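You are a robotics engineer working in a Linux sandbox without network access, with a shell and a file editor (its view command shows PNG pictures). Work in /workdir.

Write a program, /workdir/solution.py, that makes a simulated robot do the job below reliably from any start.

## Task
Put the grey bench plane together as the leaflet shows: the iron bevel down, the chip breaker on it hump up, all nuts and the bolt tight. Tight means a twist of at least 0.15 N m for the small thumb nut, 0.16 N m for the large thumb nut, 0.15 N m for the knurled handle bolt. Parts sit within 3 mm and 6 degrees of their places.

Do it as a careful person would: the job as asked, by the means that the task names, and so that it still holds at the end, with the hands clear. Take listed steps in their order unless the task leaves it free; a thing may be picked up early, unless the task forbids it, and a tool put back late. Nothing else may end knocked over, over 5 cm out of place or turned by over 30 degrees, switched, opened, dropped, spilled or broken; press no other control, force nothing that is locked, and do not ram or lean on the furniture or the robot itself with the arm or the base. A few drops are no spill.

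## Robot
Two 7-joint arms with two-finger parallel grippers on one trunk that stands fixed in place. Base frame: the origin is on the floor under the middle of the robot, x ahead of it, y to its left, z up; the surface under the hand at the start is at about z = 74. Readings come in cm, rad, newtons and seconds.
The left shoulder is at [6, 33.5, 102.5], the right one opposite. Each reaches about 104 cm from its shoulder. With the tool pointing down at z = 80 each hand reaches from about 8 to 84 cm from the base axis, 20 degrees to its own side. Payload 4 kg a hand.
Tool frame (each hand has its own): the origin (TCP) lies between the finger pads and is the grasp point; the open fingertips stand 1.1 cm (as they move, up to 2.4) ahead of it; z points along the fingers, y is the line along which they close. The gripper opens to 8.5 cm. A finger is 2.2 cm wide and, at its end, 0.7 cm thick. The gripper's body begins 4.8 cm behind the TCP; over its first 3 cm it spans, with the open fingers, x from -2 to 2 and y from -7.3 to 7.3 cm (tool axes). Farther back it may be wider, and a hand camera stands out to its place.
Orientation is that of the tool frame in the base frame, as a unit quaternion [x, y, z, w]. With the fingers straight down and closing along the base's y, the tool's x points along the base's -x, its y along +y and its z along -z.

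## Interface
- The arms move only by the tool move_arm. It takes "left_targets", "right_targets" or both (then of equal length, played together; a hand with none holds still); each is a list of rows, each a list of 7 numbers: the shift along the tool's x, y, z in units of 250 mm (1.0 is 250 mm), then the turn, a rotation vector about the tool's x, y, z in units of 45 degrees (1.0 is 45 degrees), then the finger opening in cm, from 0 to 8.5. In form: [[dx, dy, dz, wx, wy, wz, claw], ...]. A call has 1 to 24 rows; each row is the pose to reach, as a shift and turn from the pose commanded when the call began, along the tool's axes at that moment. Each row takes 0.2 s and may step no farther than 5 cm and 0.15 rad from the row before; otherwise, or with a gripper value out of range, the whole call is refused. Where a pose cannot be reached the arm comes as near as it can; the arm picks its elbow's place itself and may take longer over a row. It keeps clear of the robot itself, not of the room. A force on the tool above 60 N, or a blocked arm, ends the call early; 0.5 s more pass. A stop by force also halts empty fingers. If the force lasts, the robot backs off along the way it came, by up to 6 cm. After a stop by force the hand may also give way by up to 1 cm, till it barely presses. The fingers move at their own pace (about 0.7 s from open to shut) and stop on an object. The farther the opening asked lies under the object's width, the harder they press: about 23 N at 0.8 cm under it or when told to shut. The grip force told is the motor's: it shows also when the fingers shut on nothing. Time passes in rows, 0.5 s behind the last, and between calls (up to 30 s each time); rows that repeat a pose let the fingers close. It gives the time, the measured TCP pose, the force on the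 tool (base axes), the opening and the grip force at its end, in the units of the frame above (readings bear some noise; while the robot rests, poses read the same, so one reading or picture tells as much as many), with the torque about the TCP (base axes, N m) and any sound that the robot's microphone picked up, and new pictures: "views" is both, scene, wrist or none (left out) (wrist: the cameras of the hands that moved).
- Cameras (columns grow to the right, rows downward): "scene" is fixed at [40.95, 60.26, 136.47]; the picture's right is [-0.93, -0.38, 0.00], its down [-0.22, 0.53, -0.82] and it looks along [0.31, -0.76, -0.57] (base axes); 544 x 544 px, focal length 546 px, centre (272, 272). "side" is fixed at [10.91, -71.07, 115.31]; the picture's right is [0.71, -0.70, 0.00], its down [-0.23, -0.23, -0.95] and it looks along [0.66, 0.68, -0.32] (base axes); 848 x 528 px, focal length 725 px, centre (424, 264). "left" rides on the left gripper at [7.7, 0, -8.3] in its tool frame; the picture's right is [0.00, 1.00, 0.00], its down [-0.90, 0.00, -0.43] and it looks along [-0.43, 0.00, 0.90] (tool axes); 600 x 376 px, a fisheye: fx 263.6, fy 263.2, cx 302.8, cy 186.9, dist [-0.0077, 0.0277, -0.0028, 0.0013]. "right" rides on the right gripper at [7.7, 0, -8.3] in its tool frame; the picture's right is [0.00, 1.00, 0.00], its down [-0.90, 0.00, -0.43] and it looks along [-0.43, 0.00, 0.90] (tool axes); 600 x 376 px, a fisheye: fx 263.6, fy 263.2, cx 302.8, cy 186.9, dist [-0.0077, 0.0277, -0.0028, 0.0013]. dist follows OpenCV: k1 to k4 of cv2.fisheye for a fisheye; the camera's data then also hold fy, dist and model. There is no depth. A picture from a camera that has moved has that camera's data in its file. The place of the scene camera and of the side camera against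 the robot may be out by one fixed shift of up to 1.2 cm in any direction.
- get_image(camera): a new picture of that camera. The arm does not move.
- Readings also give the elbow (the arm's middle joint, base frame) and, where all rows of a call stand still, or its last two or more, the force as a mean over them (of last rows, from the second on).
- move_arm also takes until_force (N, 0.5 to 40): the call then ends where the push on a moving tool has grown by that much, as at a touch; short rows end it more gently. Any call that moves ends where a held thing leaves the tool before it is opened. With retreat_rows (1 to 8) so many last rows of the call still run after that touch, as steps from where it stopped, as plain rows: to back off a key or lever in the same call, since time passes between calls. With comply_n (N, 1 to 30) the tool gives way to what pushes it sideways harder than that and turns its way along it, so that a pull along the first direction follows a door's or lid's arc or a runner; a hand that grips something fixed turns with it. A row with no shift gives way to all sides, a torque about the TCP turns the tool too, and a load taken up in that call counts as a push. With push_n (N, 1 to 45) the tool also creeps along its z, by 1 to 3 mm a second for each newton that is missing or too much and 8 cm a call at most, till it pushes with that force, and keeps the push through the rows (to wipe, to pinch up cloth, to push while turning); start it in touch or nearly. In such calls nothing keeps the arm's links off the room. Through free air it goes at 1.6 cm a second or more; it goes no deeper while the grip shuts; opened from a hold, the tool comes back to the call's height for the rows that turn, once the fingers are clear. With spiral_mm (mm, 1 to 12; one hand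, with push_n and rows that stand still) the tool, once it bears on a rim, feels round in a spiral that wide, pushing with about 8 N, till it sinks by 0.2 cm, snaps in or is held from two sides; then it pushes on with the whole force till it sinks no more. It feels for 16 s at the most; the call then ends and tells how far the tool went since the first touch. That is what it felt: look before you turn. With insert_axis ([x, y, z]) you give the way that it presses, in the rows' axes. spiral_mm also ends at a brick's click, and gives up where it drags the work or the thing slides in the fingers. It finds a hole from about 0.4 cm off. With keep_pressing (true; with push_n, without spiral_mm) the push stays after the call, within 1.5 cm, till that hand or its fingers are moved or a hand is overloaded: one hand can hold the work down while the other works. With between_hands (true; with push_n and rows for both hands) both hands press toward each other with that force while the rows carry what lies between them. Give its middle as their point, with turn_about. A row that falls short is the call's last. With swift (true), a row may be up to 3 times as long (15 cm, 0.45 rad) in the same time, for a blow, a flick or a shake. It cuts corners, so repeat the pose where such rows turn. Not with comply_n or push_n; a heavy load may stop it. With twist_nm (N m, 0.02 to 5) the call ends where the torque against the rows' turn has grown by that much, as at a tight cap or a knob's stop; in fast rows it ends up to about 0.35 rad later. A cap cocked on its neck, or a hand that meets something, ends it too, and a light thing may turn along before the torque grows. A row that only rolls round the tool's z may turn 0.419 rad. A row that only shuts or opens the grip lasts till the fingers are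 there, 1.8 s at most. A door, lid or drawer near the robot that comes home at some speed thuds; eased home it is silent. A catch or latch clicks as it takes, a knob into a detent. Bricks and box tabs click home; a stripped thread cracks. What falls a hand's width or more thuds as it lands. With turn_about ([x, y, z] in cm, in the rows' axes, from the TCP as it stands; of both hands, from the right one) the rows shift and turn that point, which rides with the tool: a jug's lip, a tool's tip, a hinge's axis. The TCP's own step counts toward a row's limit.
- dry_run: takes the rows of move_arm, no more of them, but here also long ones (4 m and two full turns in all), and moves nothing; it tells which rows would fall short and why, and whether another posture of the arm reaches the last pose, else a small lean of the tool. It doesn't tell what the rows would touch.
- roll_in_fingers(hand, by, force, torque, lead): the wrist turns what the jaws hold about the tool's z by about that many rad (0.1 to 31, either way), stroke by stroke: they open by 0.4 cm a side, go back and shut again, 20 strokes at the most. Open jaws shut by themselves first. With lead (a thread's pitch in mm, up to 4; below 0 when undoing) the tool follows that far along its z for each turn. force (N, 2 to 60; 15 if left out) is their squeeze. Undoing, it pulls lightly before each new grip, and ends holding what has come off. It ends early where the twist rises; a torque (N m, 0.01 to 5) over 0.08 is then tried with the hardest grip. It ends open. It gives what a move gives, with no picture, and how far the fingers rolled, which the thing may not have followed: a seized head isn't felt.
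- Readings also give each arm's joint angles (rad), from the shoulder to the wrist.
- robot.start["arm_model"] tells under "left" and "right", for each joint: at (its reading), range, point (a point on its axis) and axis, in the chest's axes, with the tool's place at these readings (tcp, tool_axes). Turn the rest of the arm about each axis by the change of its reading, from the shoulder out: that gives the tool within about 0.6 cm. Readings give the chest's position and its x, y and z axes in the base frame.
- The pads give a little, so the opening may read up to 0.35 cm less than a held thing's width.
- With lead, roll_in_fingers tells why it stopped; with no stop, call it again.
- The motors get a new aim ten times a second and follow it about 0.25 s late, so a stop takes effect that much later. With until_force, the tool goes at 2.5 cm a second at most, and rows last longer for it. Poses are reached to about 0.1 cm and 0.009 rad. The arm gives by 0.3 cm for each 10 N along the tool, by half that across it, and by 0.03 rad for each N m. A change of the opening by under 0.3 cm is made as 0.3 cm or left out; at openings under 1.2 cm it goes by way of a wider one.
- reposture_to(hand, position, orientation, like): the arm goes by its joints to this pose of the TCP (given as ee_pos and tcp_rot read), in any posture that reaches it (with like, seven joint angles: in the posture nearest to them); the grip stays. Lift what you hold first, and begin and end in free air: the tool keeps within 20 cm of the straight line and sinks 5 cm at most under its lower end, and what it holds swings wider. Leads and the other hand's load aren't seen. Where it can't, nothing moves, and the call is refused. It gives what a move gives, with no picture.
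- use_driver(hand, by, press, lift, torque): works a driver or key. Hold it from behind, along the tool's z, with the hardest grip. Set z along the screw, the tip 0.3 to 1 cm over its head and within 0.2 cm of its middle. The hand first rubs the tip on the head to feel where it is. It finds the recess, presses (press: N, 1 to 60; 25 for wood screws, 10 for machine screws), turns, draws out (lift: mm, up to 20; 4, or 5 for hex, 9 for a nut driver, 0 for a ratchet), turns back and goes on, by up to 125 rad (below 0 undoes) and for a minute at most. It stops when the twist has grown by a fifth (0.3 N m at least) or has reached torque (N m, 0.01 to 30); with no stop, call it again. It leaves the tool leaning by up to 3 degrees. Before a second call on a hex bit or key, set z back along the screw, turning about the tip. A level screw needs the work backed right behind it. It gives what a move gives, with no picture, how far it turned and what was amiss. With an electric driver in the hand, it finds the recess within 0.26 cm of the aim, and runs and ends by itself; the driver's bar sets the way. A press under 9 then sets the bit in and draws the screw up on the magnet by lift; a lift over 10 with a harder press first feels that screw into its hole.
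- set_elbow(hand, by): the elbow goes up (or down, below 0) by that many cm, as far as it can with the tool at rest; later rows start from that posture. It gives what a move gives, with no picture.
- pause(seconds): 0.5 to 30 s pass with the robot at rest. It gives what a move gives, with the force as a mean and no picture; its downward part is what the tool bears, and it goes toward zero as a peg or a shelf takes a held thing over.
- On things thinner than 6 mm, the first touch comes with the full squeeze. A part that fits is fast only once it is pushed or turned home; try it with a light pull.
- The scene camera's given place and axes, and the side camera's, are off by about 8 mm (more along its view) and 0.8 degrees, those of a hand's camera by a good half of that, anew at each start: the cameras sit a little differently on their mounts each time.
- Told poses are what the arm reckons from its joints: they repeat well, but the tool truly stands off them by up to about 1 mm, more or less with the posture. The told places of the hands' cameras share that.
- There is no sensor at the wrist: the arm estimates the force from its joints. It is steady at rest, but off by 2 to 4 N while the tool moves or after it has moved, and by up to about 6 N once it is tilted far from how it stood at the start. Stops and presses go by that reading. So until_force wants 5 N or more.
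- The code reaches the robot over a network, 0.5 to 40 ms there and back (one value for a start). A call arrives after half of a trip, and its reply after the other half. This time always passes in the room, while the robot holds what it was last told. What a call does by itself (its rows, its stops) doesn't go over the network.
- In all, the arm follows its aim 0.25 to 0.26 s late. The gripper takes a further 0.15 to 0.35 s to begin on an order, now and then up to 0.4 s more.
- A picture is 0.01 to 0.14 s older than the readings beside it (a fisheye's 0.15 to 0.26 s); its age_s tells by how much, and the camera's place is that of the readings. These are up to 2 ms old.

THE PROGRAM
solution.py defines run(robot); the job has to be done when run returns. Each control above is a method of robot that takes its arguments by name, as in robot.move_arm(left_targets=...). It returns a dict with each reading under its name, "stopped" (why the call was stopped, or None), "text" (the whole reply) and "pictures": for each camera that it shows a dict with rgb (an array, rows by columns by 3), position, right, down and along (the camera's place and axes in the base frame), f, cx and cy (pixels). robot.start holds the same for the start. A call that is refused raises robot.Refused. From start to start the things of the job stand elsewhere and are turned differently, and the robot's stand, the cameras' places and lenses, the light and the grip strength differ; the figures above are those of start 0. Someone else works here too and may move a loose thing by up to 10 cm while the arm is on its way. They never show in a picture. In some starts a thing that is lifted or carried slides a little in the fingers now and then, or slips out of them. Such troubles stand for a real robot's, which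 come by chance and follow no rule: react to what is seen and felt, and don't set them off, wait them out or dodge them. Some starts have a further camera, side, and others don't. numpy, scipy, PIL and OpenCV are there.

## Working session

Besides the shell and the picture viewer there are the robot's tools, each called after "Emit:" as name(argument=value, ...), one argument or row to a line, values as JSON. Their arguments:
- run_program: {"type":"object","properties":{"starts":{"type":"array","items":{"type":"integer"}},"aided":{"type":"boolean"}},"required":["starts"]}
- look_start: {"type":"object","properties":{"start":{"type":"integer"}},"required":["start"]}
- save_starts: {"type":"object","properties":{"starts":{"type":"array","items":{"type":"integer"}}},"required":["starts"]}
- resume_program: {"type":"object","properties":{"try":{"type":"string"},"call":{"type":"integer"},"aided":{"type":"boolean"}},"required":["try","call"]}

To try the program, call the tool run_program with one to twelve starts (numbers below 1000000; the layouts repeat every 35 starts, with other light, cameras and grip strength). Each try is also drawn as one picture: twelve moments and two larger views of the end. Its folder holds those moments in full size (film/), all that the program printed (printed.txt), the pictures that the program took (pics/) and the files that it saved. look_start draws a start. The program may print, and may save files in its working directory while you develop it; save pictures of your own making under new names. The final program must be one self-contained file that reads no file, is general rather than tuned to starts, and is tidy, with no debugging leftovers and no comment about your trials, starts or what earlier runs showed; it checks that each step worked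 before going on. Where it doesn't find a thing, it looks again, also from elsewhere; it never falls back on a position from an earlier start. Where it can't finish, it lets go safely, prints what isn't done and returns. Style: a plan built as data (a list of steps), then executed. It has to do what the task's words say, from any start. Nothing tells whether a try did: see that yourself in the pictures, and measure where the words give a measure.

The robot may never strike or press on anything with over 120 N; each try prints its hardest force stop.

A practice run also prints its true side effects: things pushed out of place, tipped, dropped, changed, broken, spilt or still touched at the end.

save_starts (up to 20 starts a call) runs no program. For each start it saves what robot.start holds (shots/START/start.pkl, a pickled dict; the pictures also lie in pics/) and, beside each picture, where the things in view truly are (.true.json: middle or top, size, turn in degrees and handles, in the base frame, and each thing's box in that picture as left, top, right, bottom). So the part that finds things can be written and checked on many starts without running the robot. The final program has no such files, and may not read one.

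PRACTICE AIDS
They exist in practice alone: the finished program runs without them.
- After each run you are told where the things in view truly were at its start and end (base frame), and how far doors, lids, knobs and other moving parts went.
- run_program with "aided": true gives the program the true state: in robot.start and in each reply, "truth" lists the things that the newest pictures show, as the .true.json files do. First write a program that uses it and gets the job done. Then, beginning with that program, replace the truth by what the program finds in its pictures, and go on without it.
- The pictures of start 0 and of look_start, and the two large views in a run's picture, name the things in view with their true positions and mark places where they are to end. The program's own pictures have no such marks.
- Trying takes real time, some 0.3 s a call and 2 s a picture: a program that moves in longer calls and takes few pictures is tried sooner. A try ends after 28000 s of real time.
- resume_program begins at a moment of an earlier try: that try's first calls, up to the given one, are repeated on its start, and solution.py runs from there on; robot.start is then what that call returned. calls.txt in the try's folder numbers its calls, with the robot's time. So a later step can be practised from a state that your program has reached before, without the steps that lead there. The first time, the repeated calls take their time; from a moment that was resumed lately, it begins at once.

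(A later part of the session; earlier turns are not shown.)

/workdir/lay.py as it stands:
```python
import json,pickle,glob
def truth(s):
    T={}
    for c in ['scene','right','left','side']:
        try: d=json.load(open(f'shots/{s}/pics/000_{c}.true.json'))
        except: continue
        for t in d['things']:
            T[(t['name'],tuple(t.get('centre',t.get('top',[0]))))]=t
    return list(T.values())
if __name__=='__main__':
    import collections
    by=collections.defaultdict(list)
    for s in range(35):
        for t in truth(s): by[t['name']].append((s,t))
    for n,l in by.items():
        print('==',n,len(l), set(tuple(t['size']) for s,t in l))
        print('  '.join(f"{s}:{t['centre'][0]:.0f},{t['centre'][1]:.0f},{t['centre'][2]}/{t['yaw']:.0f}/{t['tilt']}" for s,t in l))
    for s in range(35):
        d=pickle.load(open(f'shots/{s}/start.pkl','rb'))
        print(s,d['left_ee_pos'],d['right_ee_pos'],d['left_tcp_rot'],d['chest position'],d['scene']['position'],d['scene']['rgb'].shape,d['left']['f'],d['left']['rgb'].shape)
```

```bash
cd /workdir; cat > mont.py <<'E'
import pickle,cv2,numpy as np
for s in range(35):
    d=pickle.load(open(f'shots/{s}/start.pkl','rb'));p=d['pictures']
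    print(s,d['left_ee_pos'],d['right_ee_pos'],d['left_tcp_rot'],d['right_tcp_rot'],d['chest position'],p['scene']['position'],p['scene']['rgb'].shape,p['left']['f'],p['left']['rgb'].shape,list(p))
for k in range(0,35,6):
    ims=[]
    for s in range(k,k+6):
        s=min(s,34)
        im=cv2.imread(f'shots/{s}/pics/000_scene.png'); cv2.putText(im,str(s),(10,30),0,1,(0,0,255),2); ims.append(im)
    cv2.imwrite(f'/tmp/m{k//6}.png',np.vstack([np.hstack(ims[:3]),np.hstack(ims[3:])]))
E
python3 mont.py
```

```text
0 [43.56, 14.52, 110.87] [44.08, -31.78, 109.35] [0.001, 1.0, 0.0, -0.001] [0.0, 1.0, 0.0, 0.0] [-0.01, 0.01, 102.46] [ 40.95  60.26 136.47] (544, 544, 3) 263.6 (376, 600, 3) ['scene', 'right', 'left', 'side']
1 [50.62, 19.69, 101.95] [50.1, -21.15, 101.53] [0.0, 1.0, 0.0, 0.0] [-0.001, 1.0, -0.002, 0.0] [0.0, -0.02, 102.47] [ 86.54 -42.72 161.64] (544, 544, 3) 263.6 (376, 600, 3) ['scene', 'right', 'left', 'side']
2 [45.4, 7.31, 111.41] [56.92, -39.77, 101.01] [0.0, 1.0, 0.0, 0.0] [0.0, 1.0, 0.0, 0.0] [0.0, -0.01, 102.48] [ 79.85  30.46 162.53] (544, 544, 3) 263.6 (376, 600, 3) ['scene', 'right', 'left', 'side']
3 [45.23, 8.72, 103.76] [40.75, -21.24, 110.14] [0.0, 1.0, -0.001, 0.002] [0.0, 1.0, -0.001, 0.001] [-0.01, 0.01, 102.49] [ 94.86 -59.43 139.85] (544, 544, 3) 263.6 (376, 600, 3) ['scene', 'right', 'left', 'side']
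4 [46.25, 28.41, 108.08] [51.18, -18.28, 104.08] [0.001, 1.0, -0.001, 0.0] [0.0, 1.0, 0.0, 0.0] [-0.01, -0.01, 102.49] [ 40.58  71.24 150.71] (544, 544, 3) 263.6 (376, 600, 3) ['scene', 'right', 'left', 'side']
5 [40.69, 21.35, 109.66] [41.96, -18.81, 110.21] [0.0, 1.0, 0.0, 0.0] [0.0, 1.0, 0.0, 0.0] [0.0, 0.01, 102.48] [ 83.84  43.38 161.92] (544, 544, 3) 263.6 (376, 600, 3) ['scene', 'right', 'left', 'side']
6 [44.78, 10.41, 106.31] [41.59, -19.6, 109.51] [0.0, 1.0, 0.0, 0.0] [0.0, 1.0, 0.0, 0.001] [-0.02, -0.0, 102.47] [ 89.22  38.68 160.88] (544, 544, 3) 263.6 (376, 600, 3) ['scene', 'right', 'left', 'side']
7 [45.22, 30.26, 105.92] [44.74, -10.54, 107.29] [-0.001, 1.0, 0.0, 0.001] [0.0, 1.0, 0.0, 0.0] [-0.01, 0.02, 102.48] [ 92.62 -23.68 165.62] (544, 544, 3) 263.6 (376, 600, 3) ['scene', 'right', 'left', 'side']
8 [52.98, 12.09, 102.5] [47.15, -27.1, 102.32] [0.0, 1.0, 0.0, 0.0] [0.0, 1.0, 0.0, 0.0] [0.0, -0.01, 102.48] [ 95.66  41.15 151.1 ] (544, 544, 3) 263.6 (376, 600, 3) ['scene', 'right', 'left', 'side']
9 [40.94, 20.91, 111.4] [44.75, -10.57, 111.01] [0.0, 1.0, 0.0, 0.0] [0.0, 1.0, 0.001, 0.0] [-0.0, -0.0, 102.48] [ 36.34  71.27 144.11] (544, 544, 3) 263.6 (376, 600, 3) ['scene', 'right', 'left', 'side']
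10 [45.91, 29.16, 104.83] [44.07, -13.11, 109.05] [0.0, 1.0, 0.0, 0.001] [0.0, 1.0, 0.0, 0.0] [0.02, 0.01, 102.48] [ 50.98 -64.69 136.49] (544, 544, 3) 263.6 (376, 600, 3) ['scene', 'right', 'left', 'side']
11 [47.83, 25.81, 102.9] [51.67, -16.91, 100.89] [0.0, 1.0, 0.0, 0.0] [0.001, 1.0, 0.0, 0.001] [0.01, 0.0, 102.48] [ 34.15 108.6  162.74] (544, 544, 3) 263.6 (376, 600, 3) ['scene', 'right', 'left', 'side']
12 [43.28, 15.46, 108.09] [47.63, -26.14, 105.65] [0.0, 1.0, -0.001, 0.0] [0.0, 1.0, 0.0, 0.0] [-0.01, 0.01, 102.5] [ 51.83  71.92 134.92] (544, 544, 3) 263.6 (376, 600, 3) ['scene', 'right', 'left', 'side']
13 [44.5, 11.46, 105.5] [46.07, -28.82, 104.39] [0.0, 1.0, -0.001, 0.0] [0.0, 1.0, 0.0, 0.0] [0.0, -0.01, 102.48] [ 18.49  59.45 135.53] (544, 544, 3) 263.6 (376, 600, 3) ['scene', 'right', 'left', 'side']
14 [43.34, 15.19, 106.68] [41.33, -20.06, 108.16] [0.001, 1.0, 0.0, 0.0] [0.0, 1.0, 0.0, 0.0] [-0.01, 0.01, 102.49] [ 31.4  -66.9  137.96] (544, 544, 3) 263.6 (376, 600, 3) ['scene', 'right', 'left', 'side']
15 [44.24, 12.5, 107.63] [45.91, -29.09, 106.55] [0.0, 1.0, 0.0, 0.0] [0.0, 1.0, 0.0, 0.0] [0.0, 0.0, 102.47] [ 34.16  55.36 140.23] (544, 544, 3) 263.6 (376, 600, 3) ['scene', 'right', 'left', 'side']
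16 [41.16, 20.38, 108.07] [42.28, -18.17, 107.41] [-0.001, 1.0, 0.002, -0.001] [0.0, 1.0, 0.001, 0.002] [0.01, -0.02, 102.49] [ 33.81  94.04 172.25] (544, 544, 3) 263.6 (376, 600, 3) ['scene', 'right', 'left', 'side']
17 [43.64, 14.5, 109.34] [46.94, -27.4, 103.78] [0.0, 1.0, -0.001, 0.001] [0.0, 1.0, 0.0, 0.0] [0.01, 0.0, 102.49] [ 23.17  74.83 174.18] (544, 544, 3) 263.6 (376, 600, 3) ['scene', 'right', 'left', 'side']
18 [48.2, 25.04, 106.86] [51.1, -18.39, 104.38] [0.001, 1.0, 0.0, 0.0] [-0.001, 1.0, 0.0, 0.0] [-0.01, 0.0, 102.48] [ 26.59  95.62 162.41] (544, 544, 3) 263.6 (376, 600, 3) ['scene', 'right', 'left', 'side']
19 [45.36, 7.49, 104.21] [44.82, -30.77, 109.55] [0.0, 1.0, 0.0, 0.0] [0.002, 1.0, 0.0, 0.002] [0.0, -0.02, 102.48] [ 79.18  50.8  150.89] (544, 544, 3) 263.6 (376, 600, 3) ['scene', 'right', 'left', 'side']
20 [42.73, 17.02, 109.03] [39.13, -24.14, 111.33] [0.0, 1.0, 0.0, 0.001] [-0.001, 1.0, -0.001, 0.002] [0.0, -0.01, 102.49] [ 72.03 -59.27 151.35] (544, 544, 3) 263.6 (376, 600, 3) ['scene', 'right', 'left', 'side']
21 [49.67, 22.1, 101.3] [43.27, -15.53, 105.83] [0.0, 1.0, 0.001, 0.0] [0.0, 1.0, 0.0, 0.001] [0.0, -0.01, 102.47] [ 74.9   52.08 159.36] (544, 544, 3) 263.6 (376, 600, 3) ['scene', 'right', 'left', 'side']
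22 [44.37, 12.1, 109.15] [47.78, -25.95, 103.64] [0.0, 1.0, 0.0, 0.0] [0.0, 1.0, 0.0, 0.001] [0.01, 0.0, 102.48] [ 30.24  63.01 137.79] (544, 544, 3) 263.6 (376, 600, 3) ['scene', 'right', 'left', 'side']
23 [50.14, 20.94, 101.67] [41.09, -20.65, 109.55] [0.0, 1.0, 0.0, 0.0] [0.0, 1.0, 0.0, 0.0] [-0.01, -0.01, 102.48] [ 12.9  -74.04 141.93] (544, 544, 3) 263.6 (376, 600, 3) ['scene', 'right', 'left', 'side']
24 [40.56, 21.61, 108.64] [37.28, -5.14, 105.36] [0.0, 1.0, 0.0, 0.0] [0.0, 1.0, 0.0, 0.0] [-0.01, -0.01, 102.47] [ 33.28  82.7  138.39] (544, 544, 3) 263.6 (376, 600, 3) ['scene', 'right', 'left', 'side']
25 [41.61, 19.58, 110.71] [41.44, -19.96, 111.18] [0.0, 1.0, 0.0, 0.0] [0.0, 1.0, 0.001, 0.0] [0.01, 0.0, 102.47] [ 63.68  52.17 157.92] (544, 544, 3) 263.6 (376, 600, 3) ['scene', 'right', 'left', 'side']
26 [51.35, 26.14, 101.16] [50.68, -19.43, 105.01] [0.0, 1.0, -0.001, 0.001] [0.0, 1.0, 0.0, -0.001] [-0.01, 0.0, 102.48] [ 98.03 -32.8  159.28] (544, 544, 3) 263.6 (376, 600, 3) ['scene', 'right', 'left', 'side']
27 [46.98, 27.47, 103.38] [42.28, -18.14, 111.22] [-0.002, 1.0, -0.001, 0.001] [0.0, 1.0, 0.0, 0.0] [-0.02, 0.01, 102.48] [ 84.42 -65.45 140.22] (544, 544, 3) 263.6 (376, 600, 3) ['scene', 'right', 'left', 'side']
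28 [46.6, 27.85, 103.14] [44.58, -11.16, 111.39] [0.0, 1.0, 0.0, -0.001] [0.002, 1.0, -0.001, 0.002] [-0.01, -0.01, 102.48] [ 95.81 -83.07 177.78] (544, 544, 3) 263.6 (376, 600, 3) ['scene', 'right', 'left', 'side']
29 [50.35, 20.42, 102.11] [49.49, -22.42, 100.88] [0.0, 1.0, 0.0, 0.0] [0.0, 1.0, 0.0, 0.0] [0.01, -0.01, 102.47] [ 90.23  45.9  152.68] (544, 544, 3) 263.6 (376, 600, 3) ['scene', 'right', 'left', 'side']
30 [50.4, 27.78, 104.82] [42.51, -17.51, 106.97] [0.0, 1.0, 0.0, 0.001] [0.0, 1.0, 0.001, 0.001] [-0.0, -0.02, 102.48] [ 89.62 -41.98 156.03] (544, 544, 3) 263.6 (376, 600, 3) ['scene', 'right', 'left', 'side']
31 [44.62, 10.94, 108.73] [42.79, -16.85, 110.55] [0.0, 1.0, 0.001, 0.0] [0.001, 1.0, 0.0, 0.0] [-0.0, 0.01, 102.48] [ 18.2  -67.78 135.77] (544, 544, 3) 263.6 (376, 600, 3) ['scene', 'right', 'left', 'side']
32 [51.77, 16.62, 100.66] [39.6, -23.4, 110.57] [0.001, 1.0, 0.0, 0.001] [0.0, 1.0, 0.0, 0.001] [0.01, -0.02, 102.48] [ 87.43 -66.13 155.22] (544, 544, 3) 263.6 (376, 600, 3) ['scene', 'right', 'left', 'side']
33 [38.89, 24.61, 111.21] [50.55, -19.96, 104.13] [0.0, 1.0, 0.0, 0.001] [0.0, 1.0, 0.0, 0.0] [0.02, -0.01, 102.48] [ 77.29  51.97 161.39] (544, 544, 3) 263.6 (376, 600, 3) ['scene', 'right', 'left', 'side']
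34 [48.08, 45.03, 106.32] [37.39, -3.9, 109.74] [0.0, 1.0, 0.0, 0.0] [0.0, 1.0, 0.0, 0.0] [-0.01, -0.01, 102.48] [ 50.88 -53.5  147.22] (544, 544, 3) 263.6 (376, 600, 3) ['scene', 'right', 'left', 'side']
```

View /tmp/m0.png

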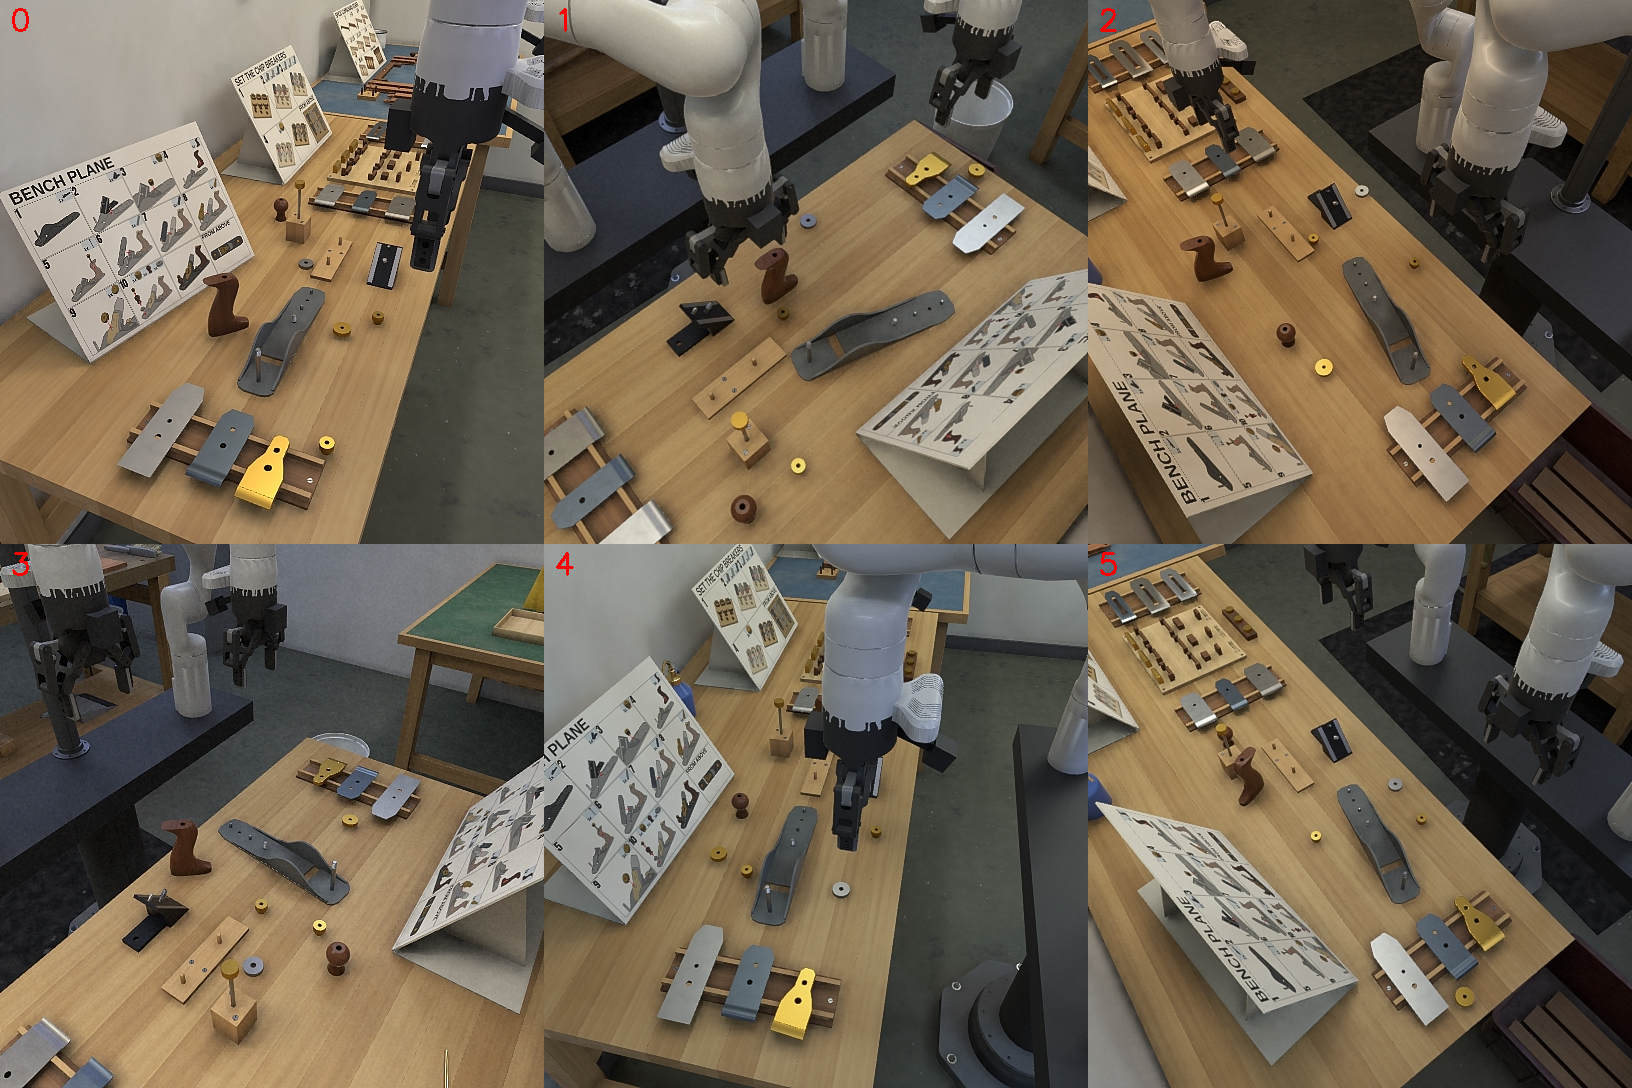

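```bash
cd /workdir; mkdir -p dev; cat > dev/base0.py <<'E'
import pickle
import numpy as np
import cv2
from scipy.spatial.transform import Rotation as Rot

DOWN = np.array([[-1.,0,0],[0,1,0],[0,0,-1]])
def rz(a): return Rot.from_rotvec([0,0,a]).as_matrix()
def ry(a): return Rot.from_rotvec([0,a,0]).as_matrix()
def rx(a): return Rot.from_rotvec([a,0,0]).as_matrix()
D=np.radians
CAM=np.array([7.7,0,-8.3]); CAMDIR=np.array([-.4295,0,.903])
class Arm:
    def __init__(s,robot,h):
        s.robot=robot; s.h=h; s.r=robot.start; s.claw=min(8.5,robot.start[h+'_finger_gap'])
    @property
    def p(s): return np.array(s.r[s.h+'_ee_pos'])
    @property
    def R(s): return Rot.from_quat(s.r[s.h+'_tcp_rot']).as_matrix()
    def go(s,p=None,R=None,claw=None,step=4.5,turn=.14,**kw):
        p=s.p if p is None else np.array(p,float); R=s.R if R is None else R
        if claw is not None: s.claw=claw
        while True:
            d=s.R.T@(p-s.p); w=Rot.from_matrix(s.R.T@R).as_rotvec()
            n=max(1,int(np.ceil(max(np.linalg.norm(d)/step,np.linalg.norm(w)/turn))))
            rows=[[*(d*k/n/25),*(w*k/n/(np.pi/4)),s.claw] for k in range(1,min(n,24)+1)]
            s.r=s.robot.move_arm(**{s.h+'_targets':[[float(v) for v in r] for r in rows]},**kw)
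            if n<=24 or s.r['stopped']: break
        if s.r['stopped']: print('STOP',s.r['stopped'])
        return s.r
    def look_at(s,pt,R,dist):
        s.go(np.array(pt)-R@(CAM+CAMDIR*dist),R)
    def shot(s,name):
        s.robot.pause(seconds=.5)
        r=s.robot.get_image(camera=s.h)
        pickle.dump((r,s.r),open(name+'.pkl','wb'))
        return r
E
cat dev/base0.py > solution.py; cat >> solution.py <<'E'
def run(robot):
    L=Arm(robot,'left'); Rr=Arm(robot,'right')
    r=Rr.go([40,-45,108]); print(r['text']); print([k for k in r])
    R=ry(D(-35))@DOWN
    L.look_at([78,0,87.5],R,32); r=L.shot('leaf_all'); print(r['text']); print([k for k in r]); print(r.get('truth'))
    for i,(x,z) in enumerate([(81,93),(77,86),(73.5,80)]):
        for j,y in enumerate([14,5,-5,-14]):
            R=ry(D(-35 if i<2 else -25))@DOWN
            L.look_at([x,y,z],R,16); L.shot(f'leaf{i}{j}')
            print(L.p,L.r['left_contact_force'])
E
```

```text
(no output)
```

Emit:
run_program(
  starts=[1],
  aided=true,
)

```text
start 1: the program ran to its end; ended at 40 s after 40 calls; force stops 0; side effects: none; picture: runs/003_start1/film.png
truly, at the start (base frame, cm): grey plane body middle [60.2, -5.8, 77.6], turned 73.0 degrees; plane frog middle [39.5, -26.8, 75.2], turned -90.0 degrees; plane handle middle [42.9, -12.3, 79.7], turned -92.0 degrees; new plane iron middle [59.0, 25.2, 75.7], turned -90.0 degrees; blued chip breaker middle [50.0, 25.1, 75.9], turned -90.0 degrees; brass lever cap middle [42.4, 26.8, 76.0], turned -90.0 degrees; steel knob ring middle [34.9, 1.7, 74.4], turned -100.0 degrees; plane knob middle [67.7, -39.6, 76.6], turned -168.0 degrees; small thumb nut middle [47.2, -15.1, 74.9], turned 123.0 degrees; knurled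 handle bolt middle [61.0, -33.5, 81.2], turned -90.0 degrees; large thumb nut middle [48.8, 35.1, 74.7], turned -54.0 degrees; small thumb nut middle [68.0, -30.1, 74.9], turned -88.0 degrees; plane leaflet middle [80.5, 0.3, 87.3], turned -92.0 degrees; narrow chip breaker middle [51.0, -54.0, 75.6], turned -90.0 degrees; wide chip breaker middle [42.0, -54.0, 75.6], turned -90.0 degrees; medium chip breaker middle [60.0, -54.0, 75.6], turned -90.0 degrees
truly, at the end (base frame, cm): grey plane body middle [60.2, -5.8, 77.6], turned 73.0 degrees; plane frog middle [39.5, -26.8, 75.2], turned -90.0 degrees; plane handle middle [42.9, -12.3, 79.7], turned -92.0 degrees; new plane iron middle [59.0, 25.2, 75.7], turned -90.0 degrees; blued chip breaker middle [50.0, 25.1, 75.9], turned -90.0 degrees; brass lever cap middle [42.4, 26.8, 76.0], turned -90.0 degrees; steel knob ring middle [34.9, 1.7, 74.4], turned -100.0 degrees; plane knob middle [67.7, -39.6, 76.6], turned -168.0 degrees; small thumb nut middle [47.2, -15.1, 74.9], turned 123.0 degrees; knurled handle bolt middle [61.0, -33.5, 81.2], turned -90.0 degrees; large thumb nut middle [48.8, 35.1, 74.7], turned -54.0 degrees; small thumb nut middle [68.0, -30.1, 74.9], turned -88.0 degrees; plane leaflet middle [80.5, 0.3, 87.3], turned -92.0 degrees; wide chip breaker middle [42.0, -54.0, 75.6], turned -90.0 degrees; oil can middle [89.5, -40.0, 83.3], turned -70.0 degrees; narrow chip breaker middle [51.0, -54.0, 75.6], turned -90.0 degrees
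: [39.5, -26.8, 75.2], 'size': [9.0, 5.2, 10.2], 'yaw': -90.0, 'tilt': 45, 'foot_top_z': [68.4, 82.0]}, {'name': 'plane handle', 'centre': [42.9, -12.3, 79.7], 'size': [7.6, 2.4, 11.4], 'yaw': -92.0, 'tilt': 0, 'foot_top_z': [74.0, 85.4]}, {'name': 'new plane iron', 'centre': [59.0, 25.2, 75.7], 'size': [16.5, 5.1, 0.3], 'yaw': -90.0, 'tilt': 0, 'foot_top_z': [75.6, 75.9]}, {'name': 'blued chip breaker', 'centre': [50.0, 25.1, 75.9], 'size': [12.2, 5.1, 0.5], 'yaw': -90.0, 'tilt': 0, 'foot_top_z': [75.6, 76.1]}, {'name': 'brass lever cap', 'centre': [42.4, 26.8, 76.0], 'size': [10.4, 4.9, 0.9], 'yaw': -90.0, 'tilt': 0, 'foot_top_z': [75.6, 76.5]}, {'name': 'steel knob ring', 'centre': [34.9, 1.7, 74.4], 'size': [3.2, 3.2, 0.8], 'yaw': -100.0, 'tilt': 0, 'foot_top_z': [74.0, 74.8]}, {'name': 'plane knob', 'centre': [67.7, -39.6, 76.6], 'size': [3.5, 3.5, 5.2], 'yaw': -168.0, 'tilt': 0, 'foot_top_z': [74.0, 79.2]}, {'name': 'small thumb nut', 'centre': [47.2, -15.1, 74.9], 'size': [2.1, 2.1, 1.8], 'yaw': 123.0, 'tilt': 0, 'foot_top_z': [74.0, 75.8]}, {'name': 'knurled handle bolt', 'centre': [61.0, -33.5, 81.2], 'size': [2.2, 2.2, 13.2], 'yaw': -90.0, 'tilt': 0, 'foot_top_z': [74.6, 87.8]}, {'name': 'large thumb nut', 'centre': [48.8, 35.1, 74.7], 'size': [3.2, 3.2, 1.4], 'yaw': -54.0, 'tilt': 0, 'foot_top_z': [74.0, 75.4]}, {'name': 'small thumb nut', 'centre': [68.0, -30.1, 74.9], 'size': [2.1, 2.1, 1.8], 'yaw': -88.0, 'tilt': 0, 'foot_top_z': [74.0, 75.8]}, {'name': 'plane leaflet', 'centre': [80.5, 0.3, 87.3], 'size': [42.0, 19.3, 26.5], 'yaw': -92.0, 'tilt': 0, 'foot_top_z': [74.0, 100.5]}, {'name': 'wide chip breaker', 'centre': [42.0, -54.0, 75.6], 'size': [11.8, 5.7, 0.5], 'yaw': -90.0, 'tilt': 0, 'foot_top_z': [75.3, 75.8]}, {'name': 'narrow chip breaker', 'centre':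 [51.0, -54.0, 75.6], 'size': [11.8, 4.1, 0.5], 'yaw': -90.0, 'tilt': 0, 'foot_top_z': [75.3, 75.8]}, {'name': 'medium chip breaker', 'centre': [60.0, -54.0, 75.6], 'size': [11.8, 5.1, 0.5], 'yaw': -90.0, 'tilt': 0, 'foot_top_z': [75.3, 75.8]}]
[78.2  13.99 98.43] [0.7, 0.6, 0.9]
[78.24  5.16 98.55] [-1.1, -0.5, 0.3]
[78.1  -5.13 98.45] [0.1, 0.5, -0.9]
[ 78.04 -11.85  98.65] [0.4, 2.1, 0.4]
[74.1  13.9  91.37] [-0.3, 0.2, 0.8]
[74.14  5.13 91.51] [0.2, 0.9, 1.2]
[74.14 -5.02 91.46] [-0.5, 0.2, 1.2]
[ 74.13 -13.99  91.56] [-1.2, 0.1, -0.3]
[71.7  13.96 85.97] [1.1, -0.7, 0.0]
[71.73  5.02 85.96] [0.8, 0.1, -0.9]
[71.59 -4.93 85.91] [-0.2, 0.8, 1.0]
[ 71.63 -14.03  85.93] [1.4, 0.2, -0.6]
```

```bash
cd /workdir; ls runs/003_start1 runs/003_start1/pics | head -70; head -c 2500 runs/003_start1/printed.txt; cat runs/003_start1/calls.txt | head -8; python3 - <<'E'
import pickle,cv2,numpy as np
def im(n):
    r,_=pickle.load(open(f'runs/003_start1/{n}.pkl','rb')); return r['pictures']['left']['rgb'][::-1,::-1,::-1]
cv2.imwrite('/tmp/a.png',cv2.resize(im('leaf_all'),None,fx=2.5,fy=2.5,interpolation=cv2.INTER_CUBIC))
E
```

```text
runs/003_start1:
calls.txt
film
film.png
leaf00.pkl
leaf01.pkl
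leaf02.pkl
leaf03.pkl
leaf10.pkl
leaf11.pkl
leaf12.pkl
leaf13.pkl
leaf20.pkl
leaf21.pkl
leaf22.pkl
leaf23.pkl
leaf_all.pkl
pics
printed.txt
solution.py

runs/003_start1/pics:
000_left.json
000_left.png
000_right.json
000_right.png
000_scene.json
000_scene.png
000_side.json
000_side.png
005_left.json
005_left.png
008_left.json
008_left.png
012_left.json
012_left.png
015_left.json
015_left.png
019_left.json
019_left.png
023_left.json
023_left.png
026_left.json
026_left.png
030_left.json
030_left.png
033_left.json
033_left.png
037_left.json
037_left.png
040_left.json
040_left.png
043_left.json
043_left.png
047_left.json
047_left.png
time_s: 2.6
left_ee_pos: [50.62, 19.7, 101.95]
left_tcp_rot: [0.0, 1.0, 0.0, 0.0]
left_contact_force: [-0.1, 0.1, 0.2]
left_ft_torque: [0.04, -0.04, 0.05]
left_finger_gap: 8.53
left_finger_force: 0.1
left_joint angles: [-0.246, 0.541, -0.887, 1.422, 0.419, 1.374, 2.491]
left_elbow: [26.41, 38.89, 138.77]
right_ee_pos: [40.02, -44.94, 107.93]
right_tcp_rot: [-0.001, 1.0, -0.002, -0.001]
right_contact_force: [0.4, -0.1, -0.6]
right_ft_torque: [0.08, 0.05, 0.02]
right_finger_gap: 8.53
right_finger_force: 0.1
right_joint angles: [-1.312, 0.389, -1.375, 1.593, 0.387, 1.477, 3.058]
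right_elbow: [8.9, -48.21, 141.6]
right joints allow a turn about the tool's z of: [6.283, -0.698]
chest position: [0.0, -0.02, 102.47]
chest axes: [[1.0, 0.0, 0.0], [0.0, 1.0, 0.0], [0.0, 0.0, 1.0]]
['stopped', 'text', 'time_s', 'left_ee_pos', 'left_tcp_rot', 'left_contact_force', 'left_ft_torque', 'left_finger_gap', 'left_finger_force', 'left_joint angles', 'left_elbow', 'right_ee_pos', 'right_tcp_rot', 'right_contact_force', 'right_ft_torque', 'right_finger_gap', 'right_finger_force', 'right_joint angles', 'right_elbow', "right joints allow a turn about the tool's z of", 'chest position', 'chest axes', 'truth', 'pictures']
taken
['stopped', 'text', 'taken', 'truth', 'pictures']
[{'name': 'grey plane body', 'centre': [60.2, -5.8, 77.6], 'size': [29.6, 6.2, 7.2], 'yaw': 73.0, 'tilt': 0, 'foot_top_z': [74.0, 81.2]}, {'name': 'plane frog', 'centre': [39.5, -26.8, 75.2], 'size': [9.0, 5.2, 10.2], 'yaw': -90.0, 'tilt': 45, 'foot_top_z': [68.4, 82.0]}, {'name': 'plane handle', 'centre': [42.9, -12.3, 79.7], 'size': [7.6, 2.4, 11.4], 'yaw': -92.0, 'tilt': 0, 'foot_top_z': [74.0, 85.4]}, {'name': 'new plane iron', 'centre': [59.0, 25.2, 75.7], 'size': [16.5, 5.1, 0.3], 'yaw': -90.0, 'tilt': 0, 'foot_top_z': [75.6, 75.9]}, {'name': 'blued chip breaker', 'centre': [50.0, 25.1, 75.9], 'size': [12.2, 5.1, 0.5], 'yaw': -90.0, 'tilt': 0, 'foot_top_z': [75.6, 76.1]}, {'name': 'brass lever cap', 'centre': [42.4, 26.8, 76.0], 'size': [10.4, 4.9, 0.9], 'yaw': -90.0, 'tilt': 0, 'foot_top_z': [75.6, 76.5]}, {'name': 'steel knob ring', 'centre': [34.9, 1.7, 74.4], 'size': [3.2, 3.2, 0.8], 'yaw': -100.0, 'tilt': 0, 'foot_top_z': [74.0, 74.8]}, {'name': 'plane knob', 'centre': [67.7, -39.6, 76.6], 'size': [3.5, 3.5, 5.2], 'yaw': -168.0, 'tilt': 0, 'foot_top_z': [74.0, 79.2]}, {'name': 'small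 thumb nut', 'centre': [47.2, -15.1, 74.9], 'size': [2.1, 2.1, 1.8], 'yaw': 123.0, 'tilt': 0, 'foot_top_z': [74.0, 71 2.6 s move_arm
2 4.2 s move_arm
3 5.2 s pause
4 5.2 s get_image
5 6.8 s move_arm
6 7.8 s pause
7 7.8 s get_image
8 9.5 s move_arm
```

View /tmp/a.png

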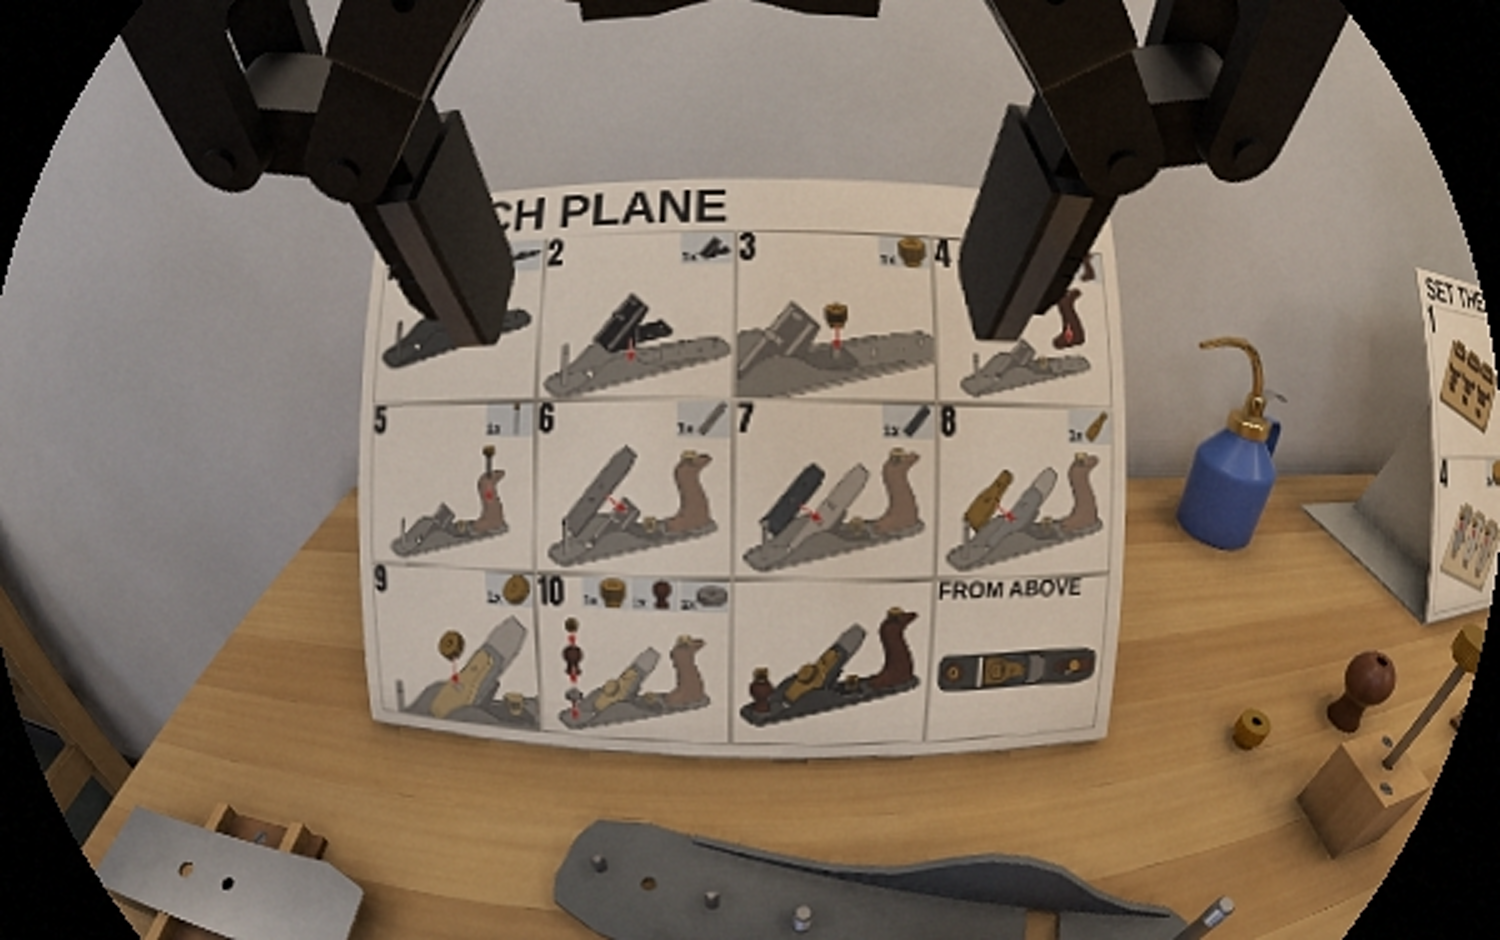

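```bash
cd /workdir; python3 - <<'E'
import pickle,cv2,numpy as np
def im(n):
    r,_=pickle.load(open(f'runs/003_start1/{n}.pkl','rb')); return r['pictures']['left']['rgb'][::-1,::-1,::-1]
rows=[np.hstack([cv2.resize(im(f'leaf{i}{j}')[110:270,197:397],None,fx=2.2,fy=2.2,interpolation=cv2.INTER_CUBIC) for j in range(4)]) for i in range(3)]
cv2.imwrite('/tmp/a.png',np.vstack(rows))
E
```

```text
(no output)
```

View /tmp/a.png

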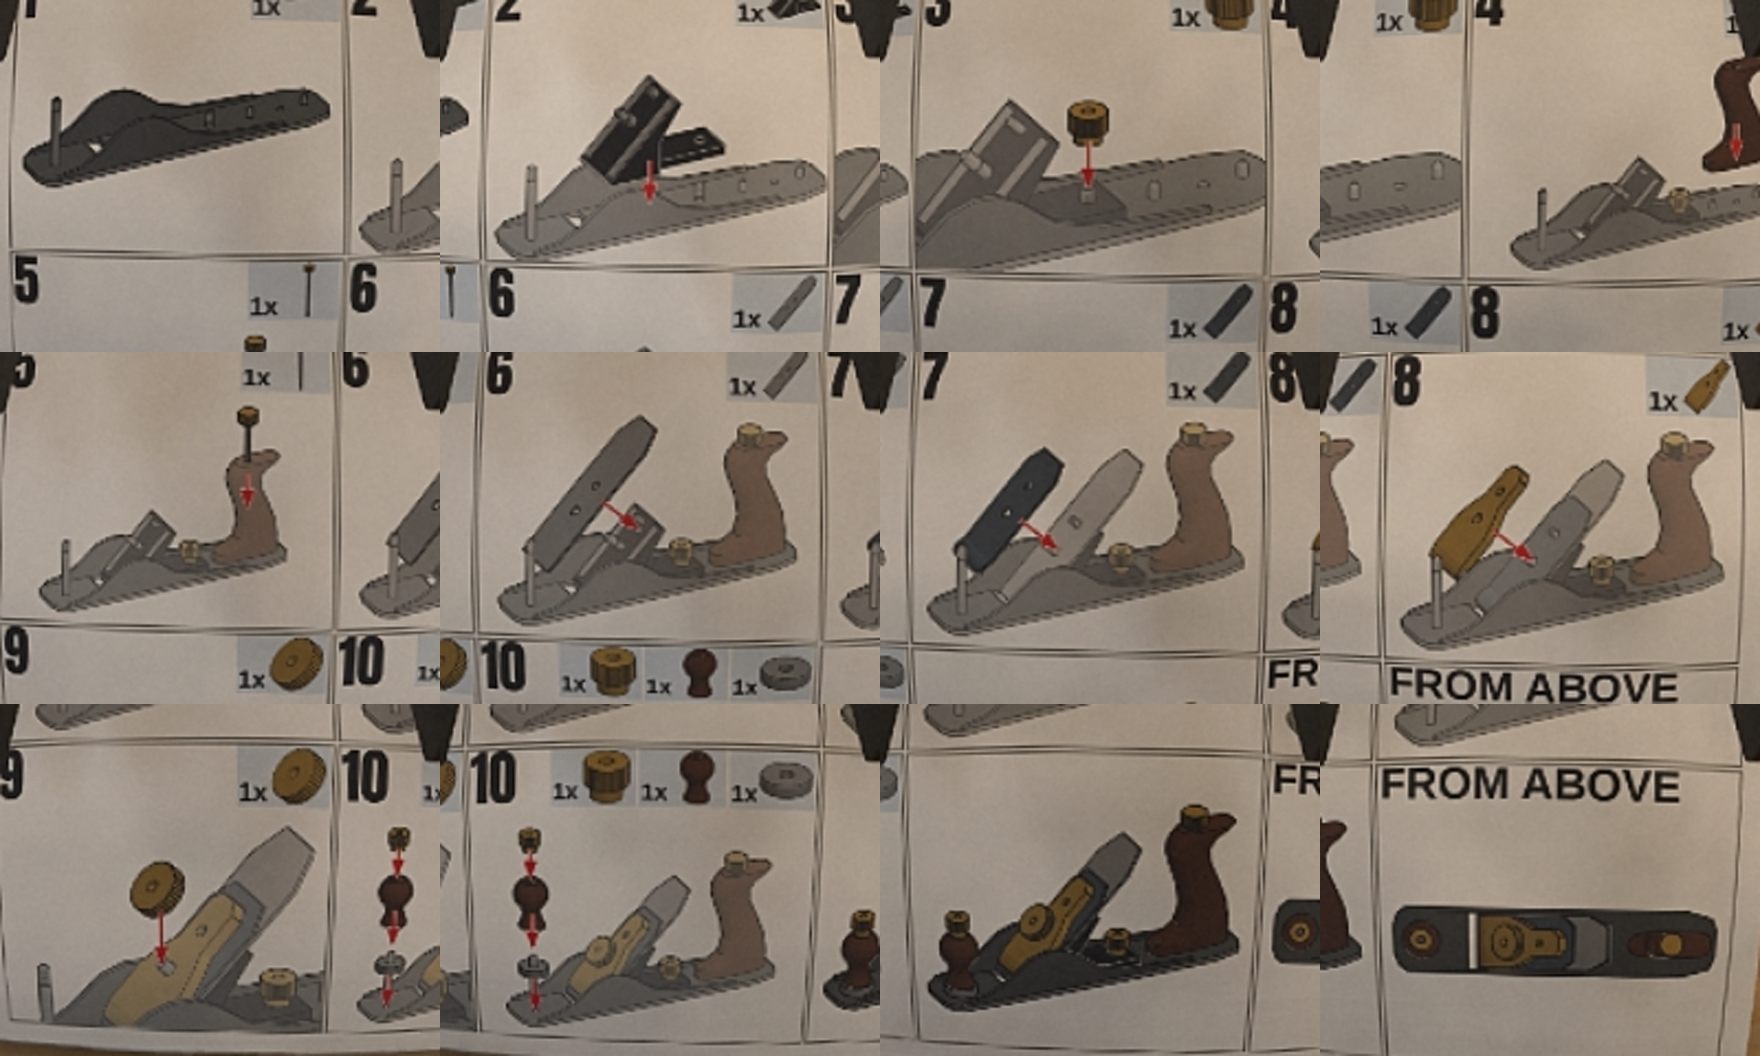

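```bash
cd /workdir
cat > dev/base1.py <<'E'
import pickle
import numpy as np
import cv2
from scipy.spatial.transform import Rotation as Rot
D=np.radians
def rot(v): return Rot.from_rotvec(v).as_matrix()
def rvec(R): return Rot.from_matrix(R).as_rotvec()
def rz(a): return rot([0,0,a])
def ry(a): return rot([0,a,0])
def rx(a): return rot([a,0,0])
def unit(v): v=np.array(v,float); return v/np.linalg.norm(v)
DOWN=np.diag([1.,-1,-1])
CAM=np.array([7.7,0,-8.3]); CAMDIR=np.array([-.4295,0,.903])
def frame(z,x):
    z=unit(z); y=unit(np.cross(z,x)); return np.stack([np.cross(y,z),y,z],1)
class Arm:
    def __init__(s,robot,h):
        s.robot=robot; s.h=h; s.r=robot.start; s.claw=min(8.5,robot.start[h+'_finger_gap'])
        s.S=np.array([6,33.5 if h=='left' else -33.5,102.5]); s.sync(); s.log=[]
    def sync(s): s.cp,s.cR=s.p,s.R
    @property
    def p(s): return np.array(s.r[s.h+'_ee_pos'])
    @property
    def R(s): return Rot.from_quat(s.r[s.h+'_tcp_rot']).as_matrix()
    @property
    def F(s): return np.array(s.r[s.h+'_contact_force'])
    def posture(s,p,R):
        W=p-31*R[:,2]; v=W-s.S; d=np.linalg.norm(v); u=v/d
        dd=min(d,73.3); a=(42**2-31.4**2+dd*dd)/(2*dd); h=np.sqrt(max(42**2-a*a,0))
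        E=s.S+a*u+h*unit(np.array([0,0,1])-u[2]*u); f=R.T@unit(W-E)
        return d,np.arccos(f[2]),-np.arctan2(f[1],f[0])
    def follow(s,poses,**kw):
        for i in range(0,len(poses),24):
            ch=poses[i:i+24]
            rows=[[float(v) for v in (*(s.cR.T@(p-s.cp)/25),*(rvec(s.cR.T@R)/(np.pi/4)),s.claw)] for p,R in ch]
            s.r=s.robot.move_arm(**{s.h+'_targets':rows},**kw)
            s.cp,s.cR=ch[-1]
            if s.r['stopped']:
                print('STOP',s.r['stopped']); s.sync(); break
            if np.linalg.norm(s.cp-s.p)>1 or np.linalg.norm(rvec(s.cR.T@s.R))>.04:
                print('SHORT',s.cp,s.p,rvec(s.cR.T@s.R),s.r['text'].split('chest axes')[1][50:]); s.sync()
        return s.r
    def go(s,p=None,R=None,claw=None,step=4.5,turn=.12,**kw):
        p=s.cp if p is None else np.array(p,float); R=s.cR if R is None else R
        if claw is not None: s.claw=claw
        c=np.cross(s.cR[:,2],R[:,2]); a=np.arctan2(np.linalg.norm(c),s.cR[:,2]@R[:,2]); sw=c/(np.linalg.norm(c)+1e-12)*a
        tw=rvec((rot(sw)@s.cR).T@R)[2]
        if abs(tw)+a+np.linalg.norm(p-s.cp)/50>.3:
            j=np.unwrap([s.posture(s.cp+(p-s.cp)*t,rot(sw*t)@s.cR@rz(tw*t))[2] for t in np.linspace(0,1,12)])
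            tw-=2*np.pi*np.round(j[-1]/2/np.pi)
        n=max(1,int(np.ceil(max(np.linalg.norm(p-s.cp)/step,np.hypot(a,tw)/turn))))
        return s.follow([(s.cp+(p-s.cp)*t,rot(sw*t)@s.cR@rz(tw*t)) for t in np.arange(1,n+1)/n],**kw)
    def over(s,p,R,z=100):
        s.go([*s.cp[:2],max(z,s.cp[2])]); s.go([*p[:2],max(z,p[2])],R); s.go(p)
    def view(s,pt,az,el,dist,spin=0):
        d=-np.array([np.cos(D(az))*np.cos(D(el)),np.sin(D(az))*np.cos(D(el)),np.sin(D(el))])
        up=np.array([-np.cos(D(az))*np.sin(D(el)),-np.sin(D(az))*np.sin(D(el)),np.cos(D(el))])
        R=frame(d,up)@rz(D(spin))@frame(CAMDIR,[1,0,0]).T
        return np.array(pt)-R@(CAM+CAMDIR*dist),R
    def shot(s,name,cam=None):
        r=s.robot.get_image(camera=cam or s.h)
        pickle.dump((r['pictures'][cam or s.h],{k:v for k,v in s.r.items() if k!='pictures'},r.get('truth')),open(name+'.pkl','wb'))
        return r
    def report(s,tag=''):
        print(tag,'err',np.round(s.p-s.cp,2),np.round(rvec(s.cR.T@s.R),3),'F',s.F,'post',np.round(s.posture(s.p,s.R),2),'j',s.r[s.h+'_joint angles'][3:])
E
cat dev/base1.py > solution.py; cat >> solution.py <<'E'
def run(robot):
    L=Arm(robot,'left'); Q=Arm(robot,'right')
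    Q.go([35,-50,108])
    def views(A,name,pt,lst):
        for i,v in enumerate(lst):
            p,R=A.view(pt,*v); d,b,j=A.posture(p,R)
            if d>72 or d<28 or b>2 or abs(j)>3: print('skip',name,v,d,b,j); continue
            A.over(p,R,96); A.go(); A.shot(f'{name}{i}'); A.report(f'{name}{i}')
    views(L,'body',[52,5,75],[(180,90,28),(90,90,28),(270,90,28),(180,50,25),(180,25,24),(135,40,25),(90,45,28),(0,55,25,180)])
    views(L,'toe',[54,13,75],[(180,90,20),(180,45,20),(90,50,20)])
    views(L,'heel',[50.5,-3,75],[(180,90,16),(180,45,17),(120,50,18)])
    views(L,'rack',[56,30,76],[(180,90,22),(90,90,22),(180,45,22),(90,35,20),(270,45,22)])
    views(L,'iron',[64,30,76],[(180,90,15),(180,45,17)])
    views(L,'bevel',[64,38,76],[(180,30,15),(140,30,15),(90,30,15)])
    views(L,'brk',[55,30,76],[(180,90,15),(180,45,16)])
    views(L,'cap',[48,30,76],[(180,90,15),(180,45,16),(150,30,16)])
    views(L,'nut',[41,7,75],[(180,90,14),(130,40,15)])
    views(L,'big',[58,39,75],[(180,90,14),(120,40,15)])
    L.over([35,50,108],DOWN)
    views(Q,'frog',[44.5,-22,77],[(180,90,17),(90,90,17),(180,50,17),(180,25,17),(270,40,18),(90,45,17),(225,30,18),(135,35,18),(0,55,18,180)])
    views(Q,'ring',[40,-4,74.5],[(180,90,14),(220,45,15)])
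E
```

```text
(no output)
```

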